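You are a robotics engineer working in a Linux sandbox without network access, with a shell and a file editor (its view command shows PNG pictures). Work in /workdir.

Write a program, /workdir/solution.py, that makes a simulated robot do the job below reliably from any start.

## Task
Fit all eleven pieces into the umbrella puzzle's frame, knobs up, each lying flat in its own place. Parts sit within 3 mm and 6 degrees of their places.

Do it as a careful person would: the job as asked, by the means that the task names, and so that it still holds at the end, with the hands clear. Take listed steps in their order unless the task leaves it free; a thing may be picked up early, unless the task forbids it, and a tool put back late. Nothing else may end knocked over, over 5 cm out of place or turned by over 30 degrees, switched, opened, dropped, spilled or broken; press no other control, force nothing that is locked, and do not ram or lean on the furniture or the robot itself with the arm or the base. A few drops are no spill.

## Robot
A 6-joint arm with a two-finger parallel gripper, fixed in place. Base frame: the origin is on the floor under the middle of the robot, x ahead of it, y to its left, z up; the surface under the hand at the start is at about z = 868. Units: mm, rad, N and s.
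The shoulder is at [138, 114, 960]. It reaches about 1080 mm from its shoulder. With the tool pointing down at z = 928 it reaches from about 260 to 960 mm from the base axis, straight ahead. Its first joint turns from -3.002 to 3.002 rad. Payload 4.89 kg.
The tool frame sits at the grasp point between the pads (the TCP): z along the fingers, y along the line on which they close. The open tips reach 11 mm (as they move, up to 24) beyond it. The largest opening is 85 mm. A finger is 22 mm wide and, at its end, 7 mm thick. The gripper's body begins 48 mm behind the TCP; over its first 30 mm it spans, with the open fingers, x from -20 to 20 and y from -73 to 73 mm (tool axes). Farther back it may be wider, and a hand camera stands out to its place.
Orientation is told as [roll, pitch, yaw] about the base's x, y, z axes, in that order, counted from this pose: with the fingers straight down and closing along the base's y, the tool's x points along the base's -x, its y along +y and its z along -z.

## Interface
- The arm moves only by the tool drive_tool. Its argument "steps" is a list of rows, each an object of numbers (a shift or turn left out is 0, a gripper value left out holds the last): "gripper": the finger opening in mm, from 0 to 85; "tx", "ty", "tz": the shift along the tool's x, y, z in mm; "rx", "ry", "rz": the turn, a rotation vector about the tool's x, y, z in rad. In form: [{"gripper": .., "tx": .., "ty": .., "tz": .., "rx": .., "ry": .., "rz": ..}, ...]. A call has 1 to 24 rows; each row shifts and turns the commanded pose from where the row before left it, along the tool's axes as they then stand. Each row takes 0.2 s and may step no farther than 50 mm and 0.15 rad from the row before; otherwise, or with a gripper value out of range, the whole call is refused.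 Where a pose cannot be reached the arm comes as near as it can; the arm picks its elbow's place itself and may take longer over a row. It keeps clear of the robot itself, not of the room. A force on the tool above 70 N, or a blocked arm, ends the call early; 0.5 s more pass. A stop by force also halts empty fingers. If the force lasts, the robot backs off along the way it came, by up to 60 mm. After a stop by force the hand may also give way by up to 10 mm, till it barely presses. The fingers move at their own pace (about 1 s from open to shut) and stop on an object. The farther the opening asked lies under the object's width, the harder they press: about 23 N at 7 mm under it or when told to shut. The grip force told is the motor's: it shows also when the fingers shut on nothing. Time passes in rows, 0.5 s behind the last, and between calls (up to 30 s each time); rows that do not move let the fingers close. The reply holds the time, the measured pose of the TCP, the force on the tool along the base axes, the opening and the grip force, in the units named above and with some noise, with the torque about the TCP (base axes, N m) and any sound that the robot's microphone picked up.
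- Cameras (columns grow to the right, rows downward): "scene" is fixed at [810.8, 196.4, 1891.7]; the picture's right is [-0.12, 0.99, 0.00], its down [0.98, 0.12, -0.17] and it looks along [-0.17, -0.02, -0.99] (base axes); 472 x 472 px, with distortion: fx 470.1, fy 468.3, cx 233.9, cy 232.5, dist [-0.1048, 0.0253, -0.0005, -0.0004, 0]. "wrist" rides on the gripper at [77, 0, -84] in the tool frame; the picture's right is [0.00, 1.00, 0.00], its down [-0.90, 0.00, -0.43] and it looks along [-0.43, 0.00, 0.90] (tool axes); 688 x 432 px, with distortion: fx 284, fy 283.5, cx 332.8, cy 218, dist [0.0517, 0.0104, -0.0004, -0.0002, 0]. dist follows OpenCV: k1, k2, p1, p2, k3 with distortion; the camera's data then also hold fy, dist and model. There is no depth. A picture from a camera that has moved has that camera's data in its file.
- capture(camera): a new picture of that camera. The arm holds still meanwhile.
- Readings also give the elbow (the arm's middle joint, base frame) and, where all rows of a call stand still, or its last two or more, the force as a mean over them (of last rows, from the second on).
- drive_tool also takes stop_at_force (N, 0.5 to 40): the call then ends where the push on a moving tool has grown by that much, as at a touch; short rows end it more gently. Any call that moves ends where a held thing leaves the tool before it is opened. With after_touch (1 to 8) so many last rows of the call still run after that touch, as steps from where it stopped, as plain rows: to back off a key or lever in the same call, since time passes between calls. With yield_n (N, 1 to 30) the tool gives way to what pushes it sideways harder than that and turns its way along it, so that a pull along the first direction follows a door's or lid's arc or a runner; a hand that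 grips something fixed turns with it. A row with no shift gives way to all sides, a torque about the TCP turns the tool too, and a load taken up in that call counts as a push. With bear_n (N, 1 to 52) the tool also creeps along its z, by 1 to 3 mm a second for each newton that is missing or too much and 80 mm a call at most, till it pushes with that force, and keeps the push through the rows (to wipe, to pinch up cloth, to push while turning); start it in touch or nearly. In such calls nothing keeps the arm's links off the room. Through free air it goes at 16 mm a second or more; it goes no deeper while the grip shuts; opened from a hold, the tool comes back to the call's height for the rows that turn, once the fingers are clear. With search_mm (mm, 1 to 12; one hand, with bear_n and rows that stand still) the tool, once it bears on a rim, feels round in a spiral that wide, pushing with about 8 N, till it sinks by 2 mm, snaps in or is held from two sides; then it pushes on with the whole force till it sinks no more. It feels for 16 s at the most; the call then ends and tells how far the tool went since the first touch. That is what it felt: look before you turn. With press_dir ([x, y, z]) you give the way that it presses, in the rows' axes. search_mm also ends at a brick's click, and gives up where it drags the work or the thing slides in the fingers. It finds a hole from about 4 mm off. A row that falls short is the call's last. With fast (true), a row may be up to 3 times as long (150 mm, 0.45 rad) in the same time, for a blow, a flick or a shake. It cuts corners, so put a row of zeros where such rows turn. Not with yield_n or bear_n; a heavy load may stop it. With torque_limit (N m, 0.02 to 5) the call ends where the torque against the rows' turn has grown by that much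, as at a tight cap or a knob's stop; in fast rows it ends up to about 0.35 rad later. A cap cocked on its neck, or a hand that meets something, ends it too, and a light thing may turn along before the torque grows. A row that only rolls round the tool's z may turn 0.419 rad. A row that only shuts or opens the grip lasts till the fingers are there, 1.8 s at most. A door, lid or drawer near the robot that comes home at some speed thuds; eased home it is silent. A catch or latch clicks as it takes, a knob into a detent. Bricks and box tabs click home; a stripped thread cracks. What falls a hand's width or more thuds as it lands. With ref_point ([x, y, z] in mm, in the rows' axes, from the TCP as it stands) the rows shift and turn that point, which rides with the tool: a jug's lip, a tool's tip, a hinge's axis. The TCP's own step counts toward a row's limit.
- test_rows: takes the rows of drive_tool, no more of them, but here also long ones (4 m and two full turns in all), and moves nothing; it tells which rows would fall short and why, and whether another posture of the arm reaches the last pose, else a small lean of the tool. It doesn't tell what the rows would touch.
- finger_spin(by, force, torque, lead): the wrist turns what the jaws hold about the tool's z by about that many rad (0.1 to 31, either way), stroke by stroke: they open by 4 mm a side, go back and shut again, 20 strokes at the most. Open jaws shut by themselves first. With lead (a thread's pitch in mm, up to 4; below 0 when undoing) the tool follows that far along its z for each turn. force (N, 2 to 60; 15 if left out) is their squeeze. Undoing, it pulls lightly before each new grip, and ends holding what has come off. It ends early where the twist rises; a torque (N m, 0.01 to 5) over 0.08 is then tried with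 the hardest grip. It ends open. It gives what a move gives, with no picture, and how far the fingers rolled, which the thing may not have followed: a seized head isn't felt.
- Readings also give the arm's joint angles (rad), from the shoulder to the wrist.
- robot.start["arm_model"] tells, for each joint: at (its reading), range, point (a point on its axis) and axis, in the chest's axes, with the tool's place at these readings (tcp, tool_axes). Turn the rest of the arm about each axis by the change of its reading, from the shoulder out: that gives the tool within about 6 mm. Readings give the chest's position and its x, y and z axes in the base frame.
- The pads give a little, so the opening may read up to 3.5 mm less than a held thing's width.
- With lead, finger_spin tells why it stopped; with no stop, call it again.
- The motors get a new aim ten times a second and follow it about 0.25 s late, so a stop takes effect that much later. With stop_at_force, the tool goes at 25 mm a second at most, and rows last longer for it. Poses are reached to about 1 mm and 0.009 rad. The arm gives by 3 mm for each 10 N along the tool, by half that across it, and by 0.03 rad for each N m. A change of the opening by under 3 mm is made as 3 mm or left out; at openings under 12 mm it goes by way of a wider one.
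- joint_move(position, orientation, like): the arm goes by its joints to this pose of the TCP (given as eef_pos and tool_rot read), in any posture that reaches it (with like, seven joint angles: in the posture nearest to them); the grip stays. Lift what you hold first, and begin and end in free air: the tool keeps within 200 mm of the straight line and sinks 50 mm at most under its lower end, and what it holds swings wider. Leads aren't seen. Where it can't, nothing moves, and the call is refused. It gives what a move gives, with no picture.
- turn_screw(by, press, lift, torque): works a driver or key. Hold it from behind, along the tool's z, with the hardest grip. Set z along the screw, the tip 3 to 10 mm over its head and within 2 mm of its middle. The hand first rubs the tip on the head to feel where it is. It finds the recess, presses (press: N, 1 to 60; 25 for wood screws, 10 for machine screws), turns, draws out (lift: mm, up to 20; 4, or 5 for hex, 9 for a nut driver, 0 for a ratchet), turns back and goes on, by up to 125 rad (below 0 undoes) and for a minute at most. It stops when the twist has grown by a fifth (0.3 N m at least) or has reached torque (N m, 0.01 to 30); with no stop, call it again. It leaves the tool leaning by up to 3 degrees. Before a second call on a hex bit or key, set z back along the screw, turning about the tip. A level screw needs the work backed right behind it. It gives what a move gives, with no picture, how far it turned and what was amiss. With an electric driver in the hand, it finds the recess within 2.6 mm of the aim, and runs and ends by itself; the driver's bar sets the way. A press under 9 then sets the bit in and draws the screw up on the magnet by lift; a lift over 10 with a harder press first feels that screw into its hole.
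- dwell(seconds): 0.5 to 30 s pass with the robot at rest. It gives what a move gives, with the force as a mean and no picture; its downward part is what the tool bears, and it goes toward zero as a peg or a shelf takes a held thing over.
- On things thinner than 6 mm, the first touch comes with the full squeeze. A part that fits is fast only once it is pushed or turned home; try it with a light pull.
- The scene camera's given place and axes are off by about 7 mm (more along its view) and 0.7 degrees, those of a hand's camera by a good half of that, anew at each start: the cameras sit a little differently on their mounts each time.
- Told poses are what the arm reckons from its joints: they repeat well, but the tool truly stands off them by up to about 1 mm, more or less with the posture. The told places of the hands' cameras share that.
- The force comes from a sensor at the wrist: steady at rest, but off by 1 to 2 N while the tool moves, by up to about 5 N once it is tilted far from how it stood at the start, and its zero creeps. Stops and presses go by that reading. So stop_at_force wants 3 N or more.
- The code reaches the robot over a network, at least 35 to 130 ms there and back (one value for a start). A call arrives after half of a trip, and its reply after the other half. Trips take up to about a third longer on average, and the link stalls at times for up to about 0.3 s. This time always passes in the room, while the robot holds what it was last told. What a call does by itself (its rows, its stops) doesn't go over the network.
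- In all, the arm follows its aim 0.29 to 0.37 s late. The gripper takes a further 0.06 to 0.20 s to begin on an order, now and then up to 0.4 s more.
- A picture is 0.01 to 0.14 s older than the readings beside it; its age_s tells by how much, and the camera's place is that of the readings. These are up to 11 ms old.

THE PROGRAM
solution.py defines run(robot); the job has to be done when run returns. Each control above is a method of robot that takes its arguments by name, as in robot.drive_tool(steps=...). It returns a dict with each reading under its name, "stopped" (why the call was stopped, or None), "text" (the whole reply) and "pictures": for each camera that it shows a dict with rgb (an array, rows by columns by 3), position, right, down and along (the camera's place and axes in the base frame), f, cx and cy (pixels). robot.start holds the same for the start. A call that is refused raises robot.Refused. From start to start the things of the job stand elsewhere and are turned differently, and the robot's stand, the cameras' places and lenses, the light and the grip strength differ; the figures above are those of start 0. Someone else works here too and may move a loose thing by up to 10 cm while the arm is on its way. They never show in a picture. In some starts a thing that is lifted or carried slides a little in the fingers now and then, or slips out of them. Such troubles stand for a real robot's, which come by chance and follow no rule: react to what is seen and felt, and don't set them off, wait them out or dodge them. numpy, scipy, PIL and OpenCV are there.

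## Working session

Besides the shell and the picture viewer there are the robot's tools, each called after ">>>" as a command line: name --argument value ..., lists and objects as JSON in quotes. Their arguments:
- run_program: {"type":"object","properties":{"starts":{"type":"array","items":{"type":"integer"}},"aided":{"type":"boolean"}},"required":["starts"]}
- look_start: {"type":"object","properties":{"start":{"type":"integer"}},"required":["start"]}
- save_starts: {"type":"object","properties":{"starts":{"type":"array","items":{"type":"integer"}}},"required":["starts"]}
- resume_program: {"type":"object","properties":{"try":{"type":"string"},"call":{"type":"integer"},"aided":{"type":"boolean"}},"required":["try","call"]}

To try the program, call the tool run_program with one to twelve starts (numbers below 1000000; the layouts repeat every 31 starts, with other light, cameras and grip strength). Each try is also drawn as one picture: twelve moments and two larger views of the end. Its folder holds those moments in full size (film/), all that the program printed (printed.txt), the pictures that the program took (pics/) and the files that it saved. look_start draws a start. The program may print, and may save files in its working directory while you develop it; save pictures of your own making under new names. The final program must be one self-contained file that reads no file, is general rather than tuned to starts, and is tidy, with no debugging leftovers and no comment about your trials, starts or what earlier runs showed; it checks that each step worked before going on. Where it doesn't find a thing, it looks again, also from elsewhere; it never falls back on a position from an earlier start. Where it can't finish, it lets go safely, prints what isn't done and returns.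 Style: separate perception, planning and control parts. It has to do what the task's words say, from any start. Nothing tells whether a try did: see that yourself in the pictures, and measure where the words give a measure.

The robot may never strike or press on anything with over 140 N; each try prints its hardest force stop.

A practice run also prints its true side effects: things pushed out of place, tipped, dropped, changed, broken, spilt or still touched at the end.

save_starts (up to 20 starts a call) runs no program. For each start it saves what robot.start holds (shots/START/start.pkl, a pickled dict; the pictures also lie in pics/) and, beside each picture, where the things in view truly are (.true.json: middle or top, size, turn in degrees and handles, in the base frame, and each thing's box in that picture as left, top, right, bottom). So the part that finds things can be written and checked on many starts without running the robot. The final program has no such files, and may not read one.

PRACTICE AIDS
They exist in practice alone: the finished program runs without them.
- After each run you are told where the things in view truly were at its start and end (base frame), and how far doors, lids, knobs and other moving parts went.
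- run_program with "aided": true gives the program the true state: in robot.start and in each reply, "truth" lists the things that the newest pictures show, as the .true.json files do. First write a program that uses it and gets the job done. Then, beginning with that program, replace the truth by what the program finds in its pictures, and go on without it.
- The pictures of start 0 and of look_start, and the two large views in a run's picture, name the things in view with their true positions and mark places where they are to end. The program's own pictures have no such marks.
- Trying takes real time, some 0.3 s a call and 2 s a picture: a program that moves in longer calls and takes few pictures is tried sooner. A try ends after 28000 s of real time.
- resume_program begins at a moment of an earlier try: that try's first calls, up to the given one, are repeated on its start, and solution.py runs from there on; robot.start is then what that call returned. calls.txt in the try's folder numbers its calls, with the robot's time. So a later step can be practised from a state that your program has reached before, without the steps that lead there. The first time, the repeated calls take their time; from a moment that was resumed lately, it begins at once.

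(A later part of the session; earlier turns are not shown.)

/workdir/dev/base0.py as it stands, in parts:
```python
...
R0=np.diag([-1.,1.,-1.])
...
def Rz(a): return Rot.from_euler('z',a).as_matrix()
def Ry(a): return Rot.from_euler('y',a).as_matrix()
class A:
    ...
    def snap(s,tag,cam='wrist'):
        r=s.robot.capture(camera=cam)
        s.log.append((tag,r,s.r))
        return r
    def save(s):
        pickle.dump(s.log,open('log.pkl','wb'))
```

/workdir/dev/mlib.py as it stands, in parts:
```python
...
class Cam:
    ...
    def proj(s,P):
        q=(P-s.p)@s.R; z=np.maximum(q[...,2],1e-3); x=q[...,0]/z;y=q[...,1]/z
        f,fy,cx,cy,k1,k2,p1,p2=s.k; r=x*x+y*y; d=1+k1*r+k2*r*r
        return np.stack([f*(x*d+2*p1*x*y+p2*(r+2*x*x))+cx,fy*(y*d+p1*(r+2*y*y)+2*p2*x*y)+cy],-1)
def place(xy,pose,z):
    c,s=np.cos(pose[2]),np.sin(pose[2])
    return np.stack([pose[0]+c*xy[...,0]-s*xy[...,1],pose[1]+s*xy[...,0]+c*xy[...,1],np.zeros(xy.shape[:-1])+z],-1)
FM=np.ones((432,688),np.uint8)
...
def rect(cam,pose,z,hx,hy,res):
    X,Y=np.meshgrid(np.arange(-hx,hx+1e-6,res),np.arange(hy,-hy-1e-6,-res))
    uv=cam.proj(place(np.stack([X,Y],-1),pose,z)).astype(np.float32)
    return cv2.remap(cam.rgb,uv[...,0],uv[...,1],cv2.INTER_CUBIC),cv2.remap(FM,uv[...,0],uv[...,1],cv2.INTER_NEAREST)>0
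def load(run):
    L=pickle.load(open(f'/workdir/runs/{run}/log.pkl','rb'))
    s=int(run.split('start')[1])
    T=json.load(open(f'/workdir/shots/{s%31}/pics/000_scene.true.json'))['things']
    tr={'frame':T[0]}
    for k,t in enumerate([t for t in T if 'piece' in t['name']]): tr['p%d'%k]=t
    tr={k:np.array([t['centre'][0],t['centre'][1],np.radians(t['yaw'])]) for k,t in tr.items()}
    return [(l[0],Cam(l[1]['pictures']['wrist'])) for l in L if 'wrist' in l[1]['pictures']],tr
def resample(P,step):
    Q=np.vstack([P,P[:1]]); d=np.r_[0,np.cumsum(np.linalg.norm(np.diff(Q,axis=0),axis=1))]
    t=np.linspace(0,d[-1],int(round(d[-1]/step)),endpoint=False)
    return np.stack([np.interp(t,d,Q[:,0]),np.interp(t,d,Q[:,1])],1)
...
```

```bash
cd /workdir; head -16 runs/005_start5/printed.txt; ls runs/005_start5/film
```

```text
c [0.4 0.1 0.7] [ 0  2 -1] | c [ 0.6  0.  -0.4] [ 0  0 -1] | c [-0.5 -0.4  0.5] [ 0  0 -1] | c [ 0.5  0.2 -0.5] [ 0  0 -1] | c [-1.1  0.4  0.3] [ 0  0 -1] | 
z [-1.   0.4  0.3] [ 0  0 -1] | z [-1.   0.4  0.3] [ 0  0 -1] | z [-1.   0.4  0.3] [ 0  0 -1] | 
 [-0.9  0.3  0.5] [ 0  0 -1] |  [-0.7  0.   0.5] [ 0  0 -1] |  [-0.6 -0.2  0.3] [ 0  0 -1] |  [-0.6 -0.3  0.3] [ 0  0 -1] |  [-0.5  0.   0.5] [ 0  0 -1] | [0, 0, -2]
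 [-0.7  0.   0.5] [ 0  0 -1] |  [-0.2  0.4  0.5] [ 0  0 -1] |  [-0.4  0.4  0.5] [ 0  0 -1] |  [-0.6  0.4  0.5] [ 0  0 -1] |  [-0.8  0.4  0.5] [ 0  0 -1] | [0.2, 0, 0]
 [-0.6  0.4  0.5] [ 0  0 -1] |  [-0.4  0.4  0.5] [ 0  0 -1] |  [-0.2  0.4  0.5] [ 0  0 -1] |  [0.  0.4 0.5] [ 0  0 -1] |  [-0.7 -0.1  0.4] [ 0  0 -1] | [-0.2, 0, 0]
 [-0.7 -0.3  0.4] [ 0  0 -1] |  [-0.7 -0.5  0.4] [ 0  0 -1] |  [-0.3  0.8  0.3] [ 0  0 -1] |  [-0.3  0.6  0.3] [ 0  0 -1] |  [-0.3  0.4  0.3] [ 0  0 -1] | [0, 0.2, 0]
 [-0.3  0.6  0.3] [ 0  0 -1] |  [-0.3  0.8  0.3] [ 0  0 -1] |  [-0.3  1.   0.3] [ 0  0 -1] |  [0.2 0.2 0.4] [ 0  0 -1] |  [-0.6 -0.1  0.4] [ 0  0 -1] | [0, -0.2, 0]
 [-0.7 -0.2  0.3] [ 0  0 -1] |  [-0.8 -0.1  0.3] [ 0  0 -1] |  [-0.6 -0.1  0.5] [ 0  0 -1] |  [-0.5 -0.1  0.4] [ 0  0 -1] |  [-0.7  0.2  0.6] [ 0  0 -1] | [0, 0, 2]
c [1.5 0.3 0.1] [ 2 -3 12] | c [-0.2  1.2  0.1] [-3  3  1] | c [-0.3 -0.6  0. ] [ 1 -6 -8] | c [ 0.7  0.1 -0.1] [4 7 3] | c [-0.4 -0.4  0.1] [ 0 -5  3] | 
z [-0.6 -0.3  0. ] [ 0 -5  3] | z [-0.6 -0.3  0. ] [ 0 -5  3] | z [-0.6 -0.3  0. ] [ 0 -5  3] | 
 [-0.3 -0.5 -0.2] [ 0 -5  3] |  [-0.3 -0.3  0. ] [ 2 -4  3] |  [-0.6 -0.4  0.3] [ 0 -5  3] |  [-0.3 -0.2 -0.1] [ 0 -5  3] |  [-0.5 -0.3  0.5] [ 0 -5  3] | [0, 0, -2]
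 [-0.7 -0.3  0.3] [ 0 -5  3] |  [-0.2  0.4  0.2] [ 0 -5  3] |  [-0.4  0.4  0.1] [ 0 -5  3] |  [-0.6  0.4  0.1] [ 0 -5  3] |  [-0.8  0.4  0.1] [ 0 -5  3] | [0.2, 0, 0]
 [-0.6  0.4  0.1] [ 0 -5  3] |  [-0.4  0.4  0.1] [ 0 -5  3] |  [-0.2  0.4  0.1] [ 0 -5  3] |  [0.  0.4 0.1] [ 0 -5  3] |  [-0.6 -0.5  0.1] [ 0 -5  3] | [-0.2, 0, 0]
 [-0.6 -0.7  0.1] [ 0 -5  3] |  [-0.4  0.6  0.2] [ 0 -5  3] |  [-0.4  0.3  0.2] [ 0 -5  3] |  [-0.4  0.1  0.2] [ 0 -5  3] |  [-0.4 -0.1  0.2] [ 0 -5  3] | [0, 0.2, 0]
 [-0.4  0.1  0.2] [ 0 -5  3] |  [-0.4  0.3  0.2] [ 0 -5  3] |  [-0.4  0.5  0.2] [ 0 -5  3] |  [-0.4  0.7  0.2] [ 0 -5  3] |  [-0.4 -0.4  0. ] [ 0 -5  3] | [0, -0.2, 0]
 [-0.8 -0.2  0.1] [ 0 -5  3] |  [-0.7 -0.4  0.2] [ 0 -5  3] |  [-0.5 -0.4  0.3] [ 0 -5  3] |  [-0.6 -0.3  0.3] [ 0 -5  3] |  [-0.6 -0.4  0.4] [ 0 -5  3] | [0, 0, 2]
00_0s.png
01_11s.png
02_22s.png
03_33s.png
04_44s.png
05_55s.png
06_66s.png
07_76s.png
08_92s.png
09_107s.png
10_123s.png
11_126s.png
```

View /workdir/runs/005_start5/film.png

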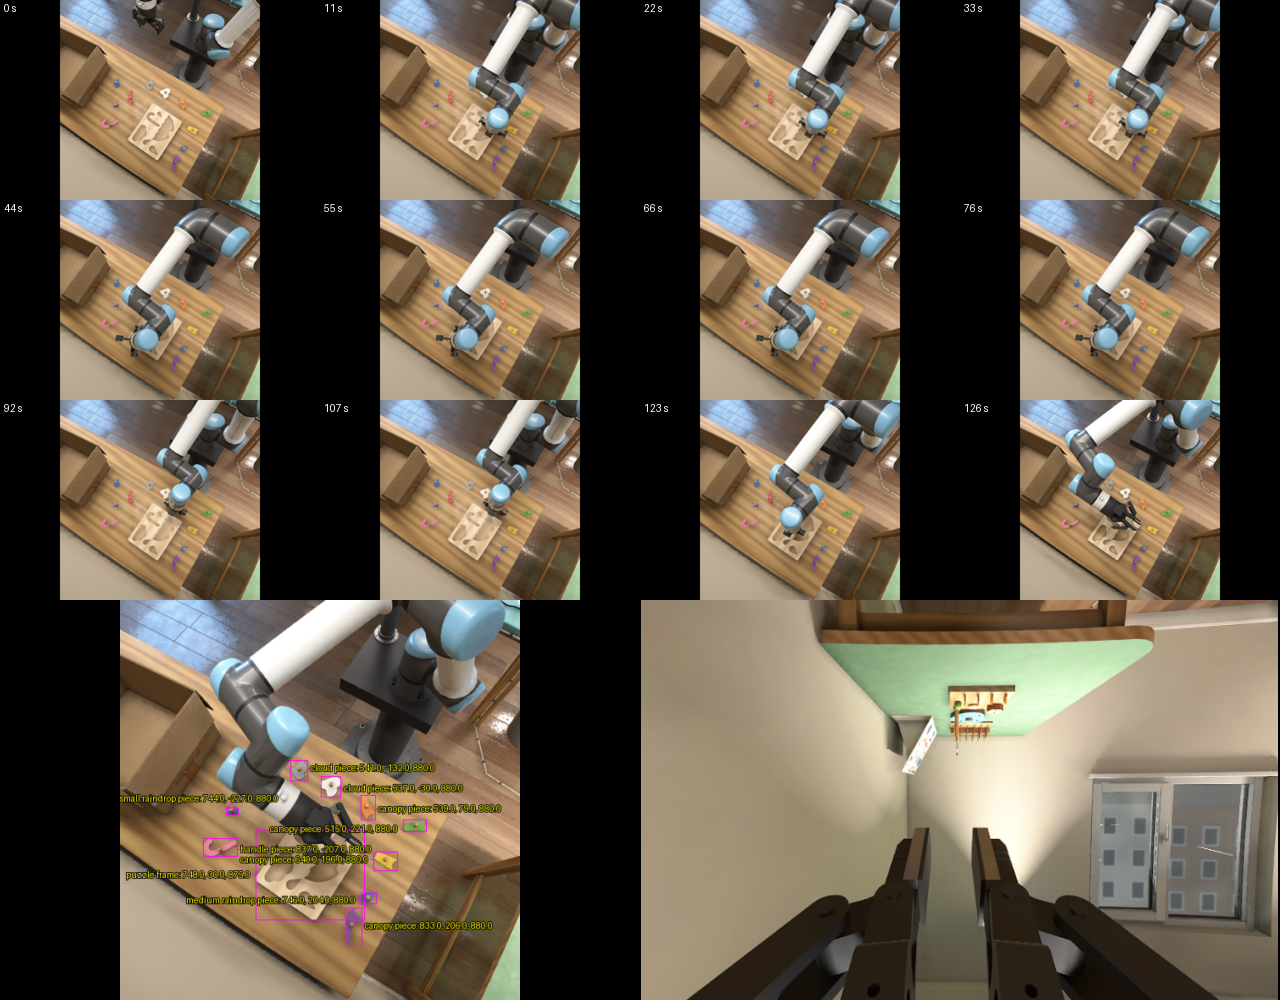

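```bash
cd /workdir; cat dev/base0.py - > solution.py <<'E'
def run(robot):
    np.set_printoptions(suppress=True)
    a=A(robot)
    out=open('out.txt','w')
    C=[a.p,a.R]
    def path(poses,**kw):
        rows=[]
        for p,R in poses:
            p=np.array(p,float)
            d=p-C[0]; w=Rot.from_matrix(C[1].T@R).as_rotvec()
            n=int(max(1,np.ceil(np.linalg.norm(d)/45),np.ceil(np.linalg.norm(w)/0.14)))
            for i in range(n):
                rows.append(dict(zip(['tx','ty','tz','rx','ry','rz'],map(float,list(C[1].T@d/n)+list(w/n))))); C[1]=C[1]@Rot.from_rotvec(w/n).as_matrix()
            C[0]=p
        a.r=robot.drive_tool(steps=rows,**kw)
        return np.r_[a.p-C[0],Rot.from_matrix(a.R@C[1].T).as_rotvec()*1000]
    def rep(t,E):
        E=np.array(E); print(t,'mean',E.mean(0).round(2),'sd',E.std(0).round(2),file=out); print('   ',' '.join('%.1f,%.1f,%.1f,%.0f'%(e[0],e[1],e[2],e[5]) for e in E),file=out)
    rep('up',[path([(a.p+[0,0,50],R0)]),path([([600,100,1200],R0)])])
    rng=np.random.default_rng(0)
    p=np.array([800,100,940.]);R=Rz(1)@R0@Ry(0.3)
    rep('go',[path([(p,R)]),path([(p,R)]),path([(p,R)])])
    rep('updown',[path([(p+[0,0,1.5*(i%2==0)],R)]) for i in range(14)])
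    rep('updown slow',[path([(p+[0,0,1.5*(i%2==0)],R)],stop_at_force=3) for i in range(14)])
    rep('updown 8',[path([(p+[0,0,8*(i%2==0)],R)],stop_at_force=3) for i in range(14)])
    rep('updown lat',[path([(p+[*rng.uniform(-.6,.6,2),1.5*(i%2==0)],R)]) for i in range(14)])
    rep('bounce lat',[path([(p+[0,0,3],R),(p+[*rng.uniform(-.6,.6,2),0],R)]) for i in range(14)])
    rep('rot small',[path([(p+[0,0,1.5*(i%2==0)],Rz(0.002*i)@R)]) for i in range(14)])
    rep('rot big',[path([(p+[0,0,1.5*(i%2==0)],Rz(0.03*(i%2))@R)]) for i in range(14)])
    rep('rot bounce',[path([(p+[0,0,3],Rz(.04)@R),(p,Rz(0.002*i)@R)]) for i in range(14)])
    rep('big',[path([(p+[*rng.uniform(-100,0,2),0],Rz(rng.uniform(-1,1))@R)]) for i in range(14)])
    out.close()
    # grips
    T=robot.start['truth']; P=[t for t in T if 'piece' in t['name']]
    for k,kn,yaw,lean in ((2,[0.3,-.7],0,0.),(4,[5.45,-3],0.5,0.35),(9,[2.6,1.2],2.6,0.6),(6,[1.4,-3.8],0,0.35)):
        t=P[k]; g=np.array([*t['centre'][:2],887.])+Rz(np.radians(t['yaw']))@[*kn,0]
        R=Rz(yaw)@R0@Ry(lean); d=(11-11*np.sin(lean))/np.cos(lean)
        p=g-R[:,2]*(24.2-d)
        path([(p+[0,0,50],R)]); a.r=robot.drive_tool(steps=[dict(gripper=26)]); a.snap('pre')
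        path([(p,R)],stop_at_force=4); a.snap('at')
        a.r=robot.drive_tool(steps=[dict(gripper=0)]); a.snap('shut'); print(a.r['grip_width'],a.r['finger_force'],a.r['ft_force'])
        path([(p+[0,0,35],R)]); a.snap('up')
        path([(p+[0,0,.5],R)]); a.r=robot.drive_tool(steps=[dict(gripper=18)]); print(a.r['grip_width'])
        path([(p+[0,0,50],R)]); a.snap('post')
    a.save()
E
```

```text
(no output)
```

>>> run_program --starts '[5]' --aided true

```text
start 5: the program ran to its end; ended at 196 s after 183 calls; force stops 0; side effects: none; picture: runs/006_start5/film.png
truly, at the start (base frame, mm): puzzle frame middle [748.0, 30.0, 875.0], turned -2.0 degrees; canopy piece middle [660.0, -186.0, 880.0], turned 161.0 degrees; canopy piece middle [539.0, 79.0, 880.0], turned 152.0 degrees; canopy piece middle [640.0, 196.0, 880.0], turned -176.0 degrees; canopy piece middle [515.0, 221.0, 880.0], turned -152.0 degrees; canopy piece middle [833.0, 206.0, 880.0], turned -108.0 degrees; handle piece middle [837.0, -207.0, 880.0], turned 60.0 degrees; cloud piece middle [537.0, -30.0, 880.0], turned -36.0 degrees; cloud piece middle [541.0, -132.0, 880.0], turned 61.0 degrees; large raindrop piece middle [630.0, -307.0, 880.0], turned 123.0 degrees; medium raindrop piece middle [746.0, 204.0, 880.0], turned -4.0 degrees; small raindrop piece middle [744.0, -227.0, 880.0], turned -105.0 degrees
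truly, at the end (base frame, mm): puzzle frame middle [748.0, 30.0, 875.0], turned -2.0 degrees; canopy piece middle [660.0, -186.0, 880.0], turned 161.0 degrees; canopy piece middle [539.0, 79.0, 880.0], turned 152.0 degrees; canopy piece middle [639.0, 195.0, 880.0], turned -176.0 degrees; canopy piece middle [515.0, 221.0, 880.0], turned -152.0 degrees; canopy piece middle [832.0, 206.0, 880.0], turned -108.0 degrees; handle piece middle [837.0, -207.0, 880.0], turned 60.0 degrees; cloud piece middle [537.0, -31.0, 880.0], turned -37.0 degrees; cloud piece middle [541.0, -132.0, 880.0], turned 61.0 degrees; large raindrop piece middle [630.0, -307.0, 880.0], turned 123.0 degrees; medium raindrop piece middle [746.0, 203.0, 880.0], turned -5.0 degrees; small raindrop piece middle [744.0, -227.0, 880.0], turned -105.0 degrees
truly, parts that move: first bench drawer slides from 0 (shut) to 360 (open) mm: 0 at the start, 0 to 0 on the way, 0 at the end
12.0 33.1 [-0.4, 0.1, -0.2]
18.4
11.6 32.6 [-0.4, 0.0, 0.4]
18.4
12.0 32.7 [0.3, 1.5, 0.1]
17.6
12.0 33.1 [-0.1, -0.2, 0.5]
18.4
```

```bash
cd /workdir; cat runs/006_start5/out.txt;  python3 - <<'E'
import pickle,cv2,numpy as np
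L=pickle.load(open('runs/006_start5/log.pkl','rb'))
g=lambda i:L[i][1]['pictures']['wrist']['rgb'][120:400,185:485,::-1]
cv2.imwrite('/tmp/a.png',np.vstack([np.hstack([g(5*j+i) for i in range(4)]) for j in range(4)]))
E
```

```text
up mean [-0.35  0.5  -0.5  -0.   -1.   -1.  ] sd [0.25 0.4  0.3  0.   1.   0.  ]
    -0.1,0.1,-0.2,-1 -0.6,0.9,-0.8,-1
go mean [-0.73  0.7   0.07 -2.07  1.71 -0.77] sd [0.09 0.14 0.19 0.46 2.13 1.35]
    -0.6,0.9,-0.2,1 -0.8,0.6,0.2,-1 -0.8,0.6,0.2,-2
updown mean [-0.77  0.76  0.   -1.68  1.08 -2.  ] sd [0.11 0.13 0.27 0.   0.   0.  ]
    -0.7,0.7,-0.4,-2 -0.5,0.6,0.2,-2 -0.7,0.7,-0.3,-2 -0.7,0.7,0.2,-2 -0.8,0.7,-0.4,-2 -0.7,0.6,0.3,-2 -0.9,0.7,-0.2,-2 -0.8,0.7,0.1,-2 -0.9,0.9,-0.1,-2 -0.7,0.9,0.1,-2 -0.9,0.7,-0.2,-2 -0.8,1.0,0.3,-2 -0.9,1.0,-0.1,-2 -0.8,0.8,0.5,-2
updown slow mean [-0.5   0.53 -0.22 -1.88  1.04 -1.96] sd [0.22 0.25 0.29 0.49 0.52 0.15]
    -0.9,1.0,-0.1,-2 -0.7,0.8,0.2,-2 -0.9,0.9,-0.1,-2 -0.2,0.0,-0.4,-2 -0.7,0.5,-0.2,-2 -0.3,0.4,-0.6,-1 -0.5,0.4,0.0,-2 -0.3,0.2,-0.6,-2 -0.5,0.5,0.0,-2 -0.3,0.5,-0.7,-2 -0.5,0.4,0.2,-2 -0.4,0.5,-0.5,-2 -0.3,0.6,0.0,-2 -0.5,0.7,-0.3,-2
updown 8 mean [-0.49  0.56 -0.2  -2.85  0.86 -1.75] sd [0.16 0.34 0.28 0.75 1.14 0.29]
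    -0.4,0.6,-0.4,-1 -0.3,0.5,0.0,-2 -0.6,0.8,-0.6,-2 -0.2,0.7,-0.1,-2 -0.6,1.0,-0.7,-2 -0.4,0.8,0.1,-2 -0.8,0.9,-0.5,-1 -0.6,0.8,-0.1,-1 -0.7,0.6,0.3,-1 -0.6,0.9,-0.3,-2 -0.3,0.0,-0.1,-2 -0.4,0.1,-0.3,-1 -0.4,0.2,0.1,-1 -0.5,0.0,-0.2,-2
updown lat mean [-0.73  0.21  0.   -2.34  0.86 -1.83] sd [0.4  0.21 0.29 0.69 0.97 0.27]
    -1.0,0.5,-0.3,-2 -1.0,0.3,0.2,-1 -0.3,0.1,-0.5,-2 -0.0,0.4,0.1,-2 -0.1,0.2,-0.2,-2 -0.6,-0.1,0.1,-1 -0.8,-0.2,-0.4,-2 -1.1,0.5,0.3,-1 -1.3,0.2,-0.2,-2 -0.5,0.4,0.4,-2 -1.2,0.2,0.0,-1 -0.9,0.0,0.5,-2 -0.8,0.3,0.0,-2 -0.6,0.2,0.0,-2
bounce lat mean [-0.65  0.41 -0.18 -1.9   0.74 -1.87] sd [0.3  0.28 0.16 0.42 0.66 0.24]
    -0.9,0.4,0.0,-1 -0.9,0.8,-0.2,-2 -0.3,0.4,-0.3,-2 -0.8,0.9,-0.2,-2 -0.8,0.2,-0.5,-2 -1.1,0.3,-0.1,-2 -0.7,0.5,-0.1,-2 -0.7,0.5,-0.3,-2 -1.1,0.6,-0.1,-1 -0.4,0.2,0.0,-2 -0.2,-0.1,-0.1,-2 -0.4,0.0,-0.3,-2 -0.6,0.2,-0.4,-2 -0.2,0.6,0.1,-1
rot small mean [-0.41  0.23 -0.16 -2.19  0.4  -0.17] sd [0.14 0.2  0.17 0.5  0.85 2.56]
    -0.7,-0.1,-0.1,-2 -0.6,-0.1,-0.1,-4 -0.4,0.1,0.0,4 -0.5,0.1,-0.3,1 -0.5,0.2,-0.1,-0 -0.3,0.2,-0.5,-3 -0.5,0.2,0.1,5 -0.3,0.5,-0.3,2 -0.3,0.3,0.0,1 -0.3,0.2,-0.3,-2 -0.2,0.3,0.0,-3 -0.3,0.5,-0.1,2 -0.3,0.2,-0.1,1 -0.5,0.6,-0.4,-2
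rot big mean [-1.13  0.02  0.07 -2.35  0.01  0.95] sd [0.2  0.09 0.27 0.48 0.76 2.05]
    -0.7,0.1,-0.3,4 -1.0,0.1,0.2,-1 -0.8,-0.1,0.0,3 -1.3,0.0,0.4,-1 -1.1,0.0,-0.2,3 -1.3,-0.1,0.4,-1 -1.1,0.0,0.0,3 -1.4,0.0,0.3,-2 -1.1,0.1,-0.1,3 -1.4,-0.1,0.3,-2 -1.1,0.0,-0.3,3 -1.1,0.0,0.4,1 -1.1,0.1,-0.3,3 -1.3,0.2,0.2,1
rot bounce mean [-0.99  0.16 -0.16 -1.45  0.91  2.43] sd [0.27 0.21 0.12 0.59 0.37 2.32]
    -1.0,0.5,0.0,3 -1.0,0.3,0.0,1 -1.1,0.3,-0.1,5 -1.1,0.2,-0.3,1 -1.2,0.3,-0.2,6 -1.2,0.3,-0.2,-0 -1.2,0.3,-0.2,6 -1.1,0.2,-0.4,5 -1.1,0.1,-0.2,3 -1.0,0.0,-0.3,1 -1.0,0.0,-0.1,1 -0.1,0.3,0.0,1 -0.8,-0.2,-0.2,3 -1.0,-0.3,-0.1,-2
big mean [-0.99  0.07 -0.19 -0.67  1.41  2.62] sd [0.35 0.31 0.4  2.45 2.82 2.47]
    -0.4,-0.2,0.3,3 -0.9,-0.1,-0.1,4 -1.1,-0.0,0.2,4 -0.9,0.3,0.5,-0 -0.6,0.3,0.1,1 -1.3,0.5,0.0,5 -1.1,-0.2,0.2,-1 -1.5,0.8,-0.6,7 -1.0,0.1,-0.7,5 -0.5,0.1,-0.3,6 -1.1,-0.0,-0.3,-0 -1.0,-0.0,-0.6,2 -1.7,-0.5,-0.7,0 -0.7,0.0,-0.6,1
```

View /tmp/a.png

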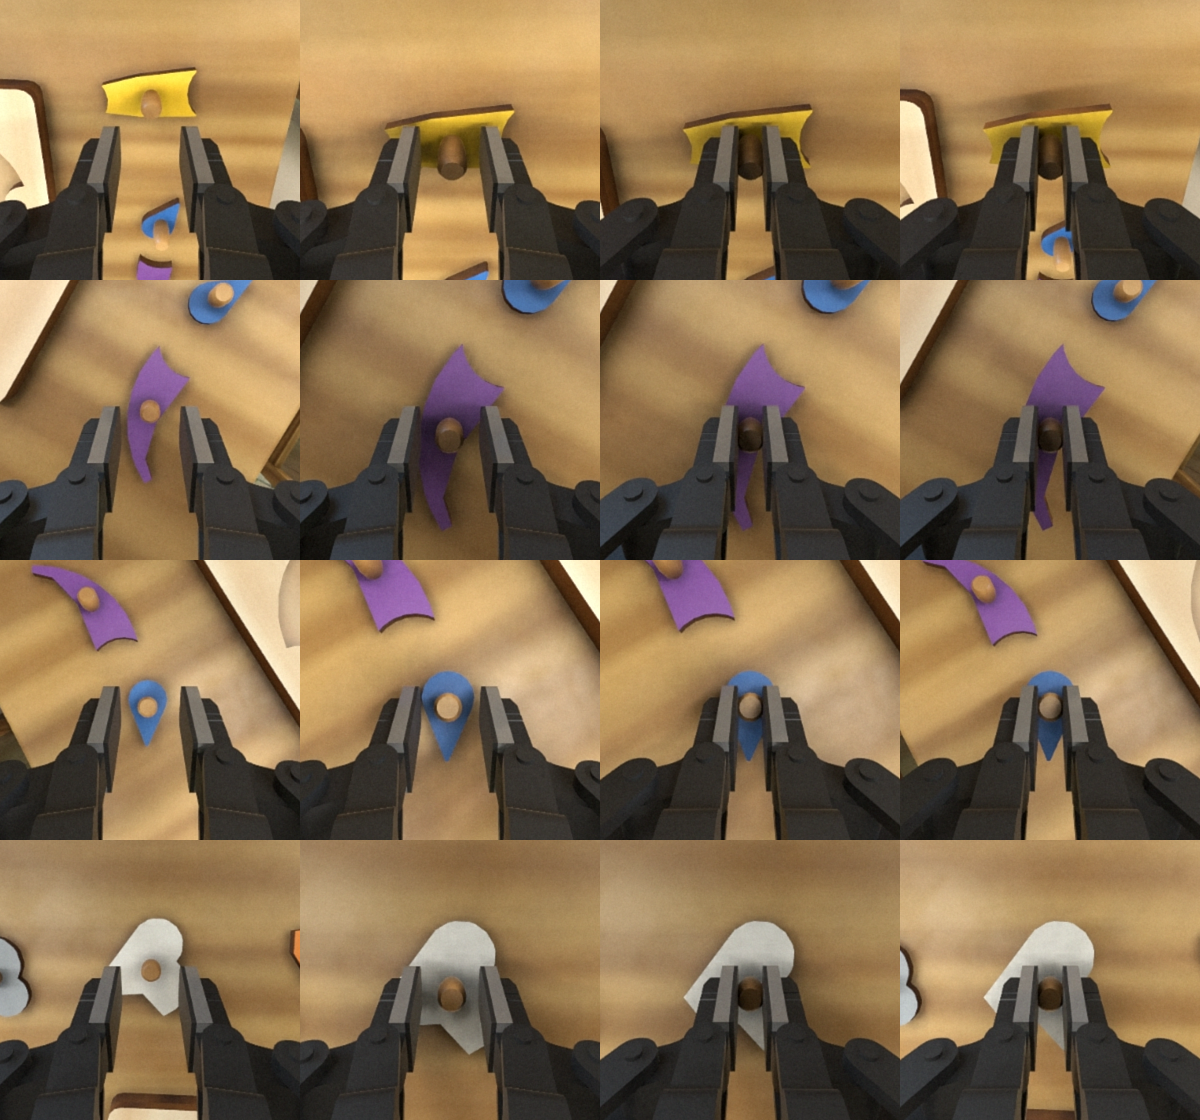

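```bash
cd /workdir/dev; cat > m7.py <<'E'
from mlib import *
np.set_printoptions(suppress=True,linewidth=200)
C,PP,S=pickle.load(open('model.pkl','rb'))
def poly(P):
    k=np.argmax(np.linalg.norm(P-P.mean(0),axis=1)); P=np.roll(P,-k,0)
    A=cv2.approxPolyDP(P.astype(np.float32),0.17,True)[:,0]
    ix=sorted(np.argmin(np.linalg.norm(P-a,axis=1)) for a in A); n=len(P)
    L=[]
    for a,b in zip(ix,ix[1:]+[ix[0]+n]):
        if b-a<5: continue
        m=1 if b-a<9 else 2
        Q=P[np.arange(a+m,b-m+1)%n]; c=Q.mean(0); d=np.linalg.svd(Q-c)[2][0]; L.append((c,d,P[a%n],P[b%n]))
    V=[]
    for l,m in zip(L,L[1:]+L[:1]):
        t=np.linalg.solve(np.stack([l[1],-m[1]],1),m[0]-l[0]); v=l[0]+t[0]*l[1]
        if np.linalg.norm(P-v,axis=1).min()<0.75 and np.linalg.norm(v-l[3])<3: V.append(v)
        elif np.linalg.norm(P-v,axis=1).min()<0.75: V.append((l[3]+m[2])/2)
        else:
            tip=P[np.argmin(np.linalg.norm(P-v,axis=1))]; e=np.linalg.norm(tip-v)*1.15
            V+= [v+e*(q[0]-v)/np.linalg.norm(q[0]-v) for q in (l,m)]
    return np.array(V)
W=[poly(P+s) for P,s in zip(PP,S)]
mir=lambda P:(P*[-1,1]+[-64.04,0])[::-1]
from scipy.spatial import cKDTree
for a,b in ((0,4),(1,3)): print('mirror',np.percentile(cKDTree(resample(mir(W[b]),.02)).query(PP[a]+S[a])[0],[50,90]))
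W[0]=mir(W[4]);W[1]=mir(W[3])
names='red orange yellow green purple handle white grey large medium small'.split()
M=[]
for k,P in enumerate(W):
    m=cv2.moments(P.astype(np.float32)); s=np.array([m['m10'],m['m01']])/m['m00']
    if k==5: s=np.array([-32.0,-43.2])
    s=s.round(2); Q=(P-s).round(2)
    print(names[k],s,len(P),np.percentile(cKDTree(resample(Q+s,.02)).query(PP[k]+S[k])[0],[50,90,100]).round(2))
    M.append((names[k],s,Q))
pickle.dump(M,open('poly.pkl','wb'))
o=C[0]; print(poly(resample(o,.5)).round(1)[:7].tolist())
# handle knob
OUT,knob,VV=pickle.load(open('pieces1.pkl','rb'))
a=np.linspace(0,2*np.pi,72,endpoint=False); U=np.stack([np.cos(a),np.sin(a)],1)
def sc(x):
    s=0
    for c,p in VV[5]:
        f=lambda r:np.stack([ndi.map_coordinates(c.lin[...,ch],c.proj(place(x+r*U,p,890))[:,::-1].T,order=1) for ch in range(3)],1)
        s+=np.sqrt(np.linalg.norm(f(6.3)-f(5.7),axis=1)).sum()
    return s
b=max(((sc(np.array([x,y])),x,y) for x in np.arange(17,19,.1) for y in np.arange(-5.5,-2.5,.1))); print('handle knob',np.array(b[1:])-[18.29,-3.91]+S[5])
# colours
for camn in ('scene','wrist'):
  F={k:[] for k in range(11)}
  for s in range(40):
    d=pickle.load(open(f'../shots/{s}/start.pkl','rb')); c=Cam(d['pictures'][camn])
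    T=[t for t in json.load(open(f'../shots/{s}/pics/000_{camn}.true.json'))['things'] if 'piece' in t['name']]
    for k,t in enumerate(T):
        Q=M[k][2]; Q=Q-(Q.min(0)+Q.max(0))/2; pose=[*t['centre'][:2],np.radians(t['yaw'])]
        X,Y=np.meshgrid(np.arange(-70,71),np.arange(-70,71)); uv=c.proj(place(np.stack([X,Y],-1),pose,874)).astype(np.float32)
        if camn=='wrist' and (cv2.remap(FM,uv[25:-25,25:-25,0],uv[25:-25,25:-25,1],0)==0).any(): continue
        im=np.log(cv2.remap(c.rgb,uv[...,0],uv[...,1],1,borderMode=1).astype(np.float32)+8)
        im-=np.median(im.reshape(-1,3),0); f=np.stack([im[...,0]-im[...,1],im[...,2]-im[...,1],im.mean(2)],-1)
        m=np.zeros((101,101),np.float32); cv2.fillPoly(m,[np.int32(Q+50.5)],1)
        r=cv2.matchTemplate(np.minimum(np.linalg.norm(f[...,:2],axis=2),.5),m,cv2.TM_CCORR); y,x=np.unravel_index(r.argmax(),r.shape)
        m=cv2.erode(m,np.ones((4,4))); cv2.circle(m,tuple(np.int32(Q[0]-M[k][2][0]+50.5)),7,0,-1)
        F[k].append(np.median(f[y:y+101,x:x+101][m>0],0))
  for k in F: print(camn,names[k],len(F[k]),*np.percentile(F[k],[3,50,97],axis=0).T.round(2))
E
python3 m7.py; sed -n 20,21p ../runs/006_start5/calls.txt
```

```text
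mirror [0.07352686 0.227789  ]
mirror [0.08656941 0.12988546]
red [-83.07  42.37] 21 [0.07 0.23 0.44]
orange [-58.82  39.99] 12 [0.08 0.13 0.26]
yellow [-32.07  37.97] 16 [0.01 0.02 0.22]
green [-5.22 39.99] 12 [0.01 0.04 0.31]
purple [19.03 42.37] 21 [0.02 0.04 0.21]
handle [-32.  -43.2] 32 [0.02 0.05 0.6 ]
white [ 37.89 -56.46] 21 [0.01 0.02 0.16]
grey [ 79.74 -57.7 ] 23 [0.02 0.04 0.17]
large [87.43 45.71] 14 [0.02 0.06 0.14]
medium [73.85 -5.85] 15 [0.01 0.04 0.12]
small [-86.38 -30.55] 14 [0.02 0.06 0.16]
[[-116.0, -93.9], [-112.0, -95.0], [112.0, -95.0], [115.7, -94.0], [118.8, -91.2], [119.9, -86.9], [120.1, 86.9]]
handle knob [-31.48442517 -42.03629224]
scene red 40 [0.36 0.46 0.59] [0.16 0.21 0.26] [-0.26 -0.15 -0.12]
scene orange 40 [0.2  0.23 0.26] [-0.24 -0.19 -0.15] [-0.05 -0.01  0.04]
scene yellow 40 [-0.16 -0.04 -0.02] [-0.52 -0.41 -0.2 ] [0.03 0.09 0.12]
scene green 40 [-0.53 -0.47 -0.34] [-0.23 -0.2  -0.09] [-0.23 -0.16 -0.12]
scene purple 40 [0.09 0.11 0.14] [0.64 0.76 0.86] [-0.14 -0.05 -0.01]
scene handle 40 [0.1  0.24 0.28] [0.36 0.48 0.56] [0.14 0.22 0.3 ]
scene white 40 [-0.22 -0.18 -0.14] [0.23 0.31 0.35] [0.3  0.43 0.53]
scene grey 40 [-0.24 -0.18 -0.16] [0.24 0.29 0.4 ] [0.06 0.1  0.15]
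scene large 40 [-0.56 -0.44 -0.37] [0.49 0.58 0.74] [-0.18 -0.12 -0.08]
scene medium 40 [-0.44 -0.39 -0.27] [0.5  0.62 0.72] [-0.26 -0.18 -0.12]
scene small 40 [-0.36 -0.27 -0.15] [0.37 0.5  0.63] [-0.35 -0.22 -0.11]
wrist red 13 [0.47 0.62 0.69] [0.23 0.28 0.32] [-0.29 -0.22 -0.14]
wrist orange 9 [0.23 0.25 0.27] [-0.3  -0.26 -0.21] [-0.1  -0.07 -0.01]
wrist yellow 14 [-0.15 -0.06 -0.03] [-0.64 -0.49 -0.25] [-0.02  0.08  0.13]
wrist green 14 [-0.61 -0.56 -0.48] [-0.28 -0.23 -0.19] [-0.24 -0.17 -0.13]
wrist purple 12 [0.12 0.14 0.16] [0.82 0.91 0.95] [-0.16 -0.07  0.  ]
wrist handle 8 [0.18 0.27 0.29] [0.56 0.6  0.62] [0.23 0.25 0.27]
wrist white 17 [-0.25 -0.19 -0.17] [0.27 0.37 0.44] [0.32 0.41 0.59]
wrist grey 19 [-0.25 -0.21 -0.2 ] [0.31 0.36 0.45] [0.11 0.15 0.19]
wrist large 16 [-0.74 -0.61 -0.54] [0.64 0.72 0.87] [-0.14 -0.1  -0.07]
wrist medium 13 [-0.63 -0.53 -0.46] [0.67 0.76 0.83] [-0.29 -0.19 -0.1 ]
wrist small 18 [-0.49 -0.42 -0.28] [0.57 0.65 0.75] [-0.33 -0.2  -0.12]
20 21.4 s drive_tool
21 22.2 s drive_tool
```

```bash
cd /workdir/dev; cat > m8.py <<'E'
from mlib import *
rows=[]
for z in (1108,868):
  ims=[]
  for s,camn in ((20,'scene'),(24,'scene'),(39,'scene'),(0,'wrist')):
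    d=pickle.load(open(f'../shots/{s}/start.pkl','rb')); c=Cam(d['pictures'][camn])
    b=[t for t in json.load(open(f'../shots/{s}/pics/000_scene.true.json'))['things'] if 'card' in t['name']][0]
    im=rect(c,[*b['centre'][:2],np.radians(b['yaw'])+np.pi/2],z,200,250,1)[0].copy()
    cv2.rectangle(im,(200-158,250-204),(200+158,250+204),(0,255,0)); cv2.rectangle(im,(200-145,250-190),(200+145,250+190),(0,0,255))
    ims.append(im)
  rows.append(np.hstack(ims))
cv2.imwrite('/tmp/a.png',np.vstack(rows)[...,::-1])
E
python3 m8.py
```

```text
(no output)
```

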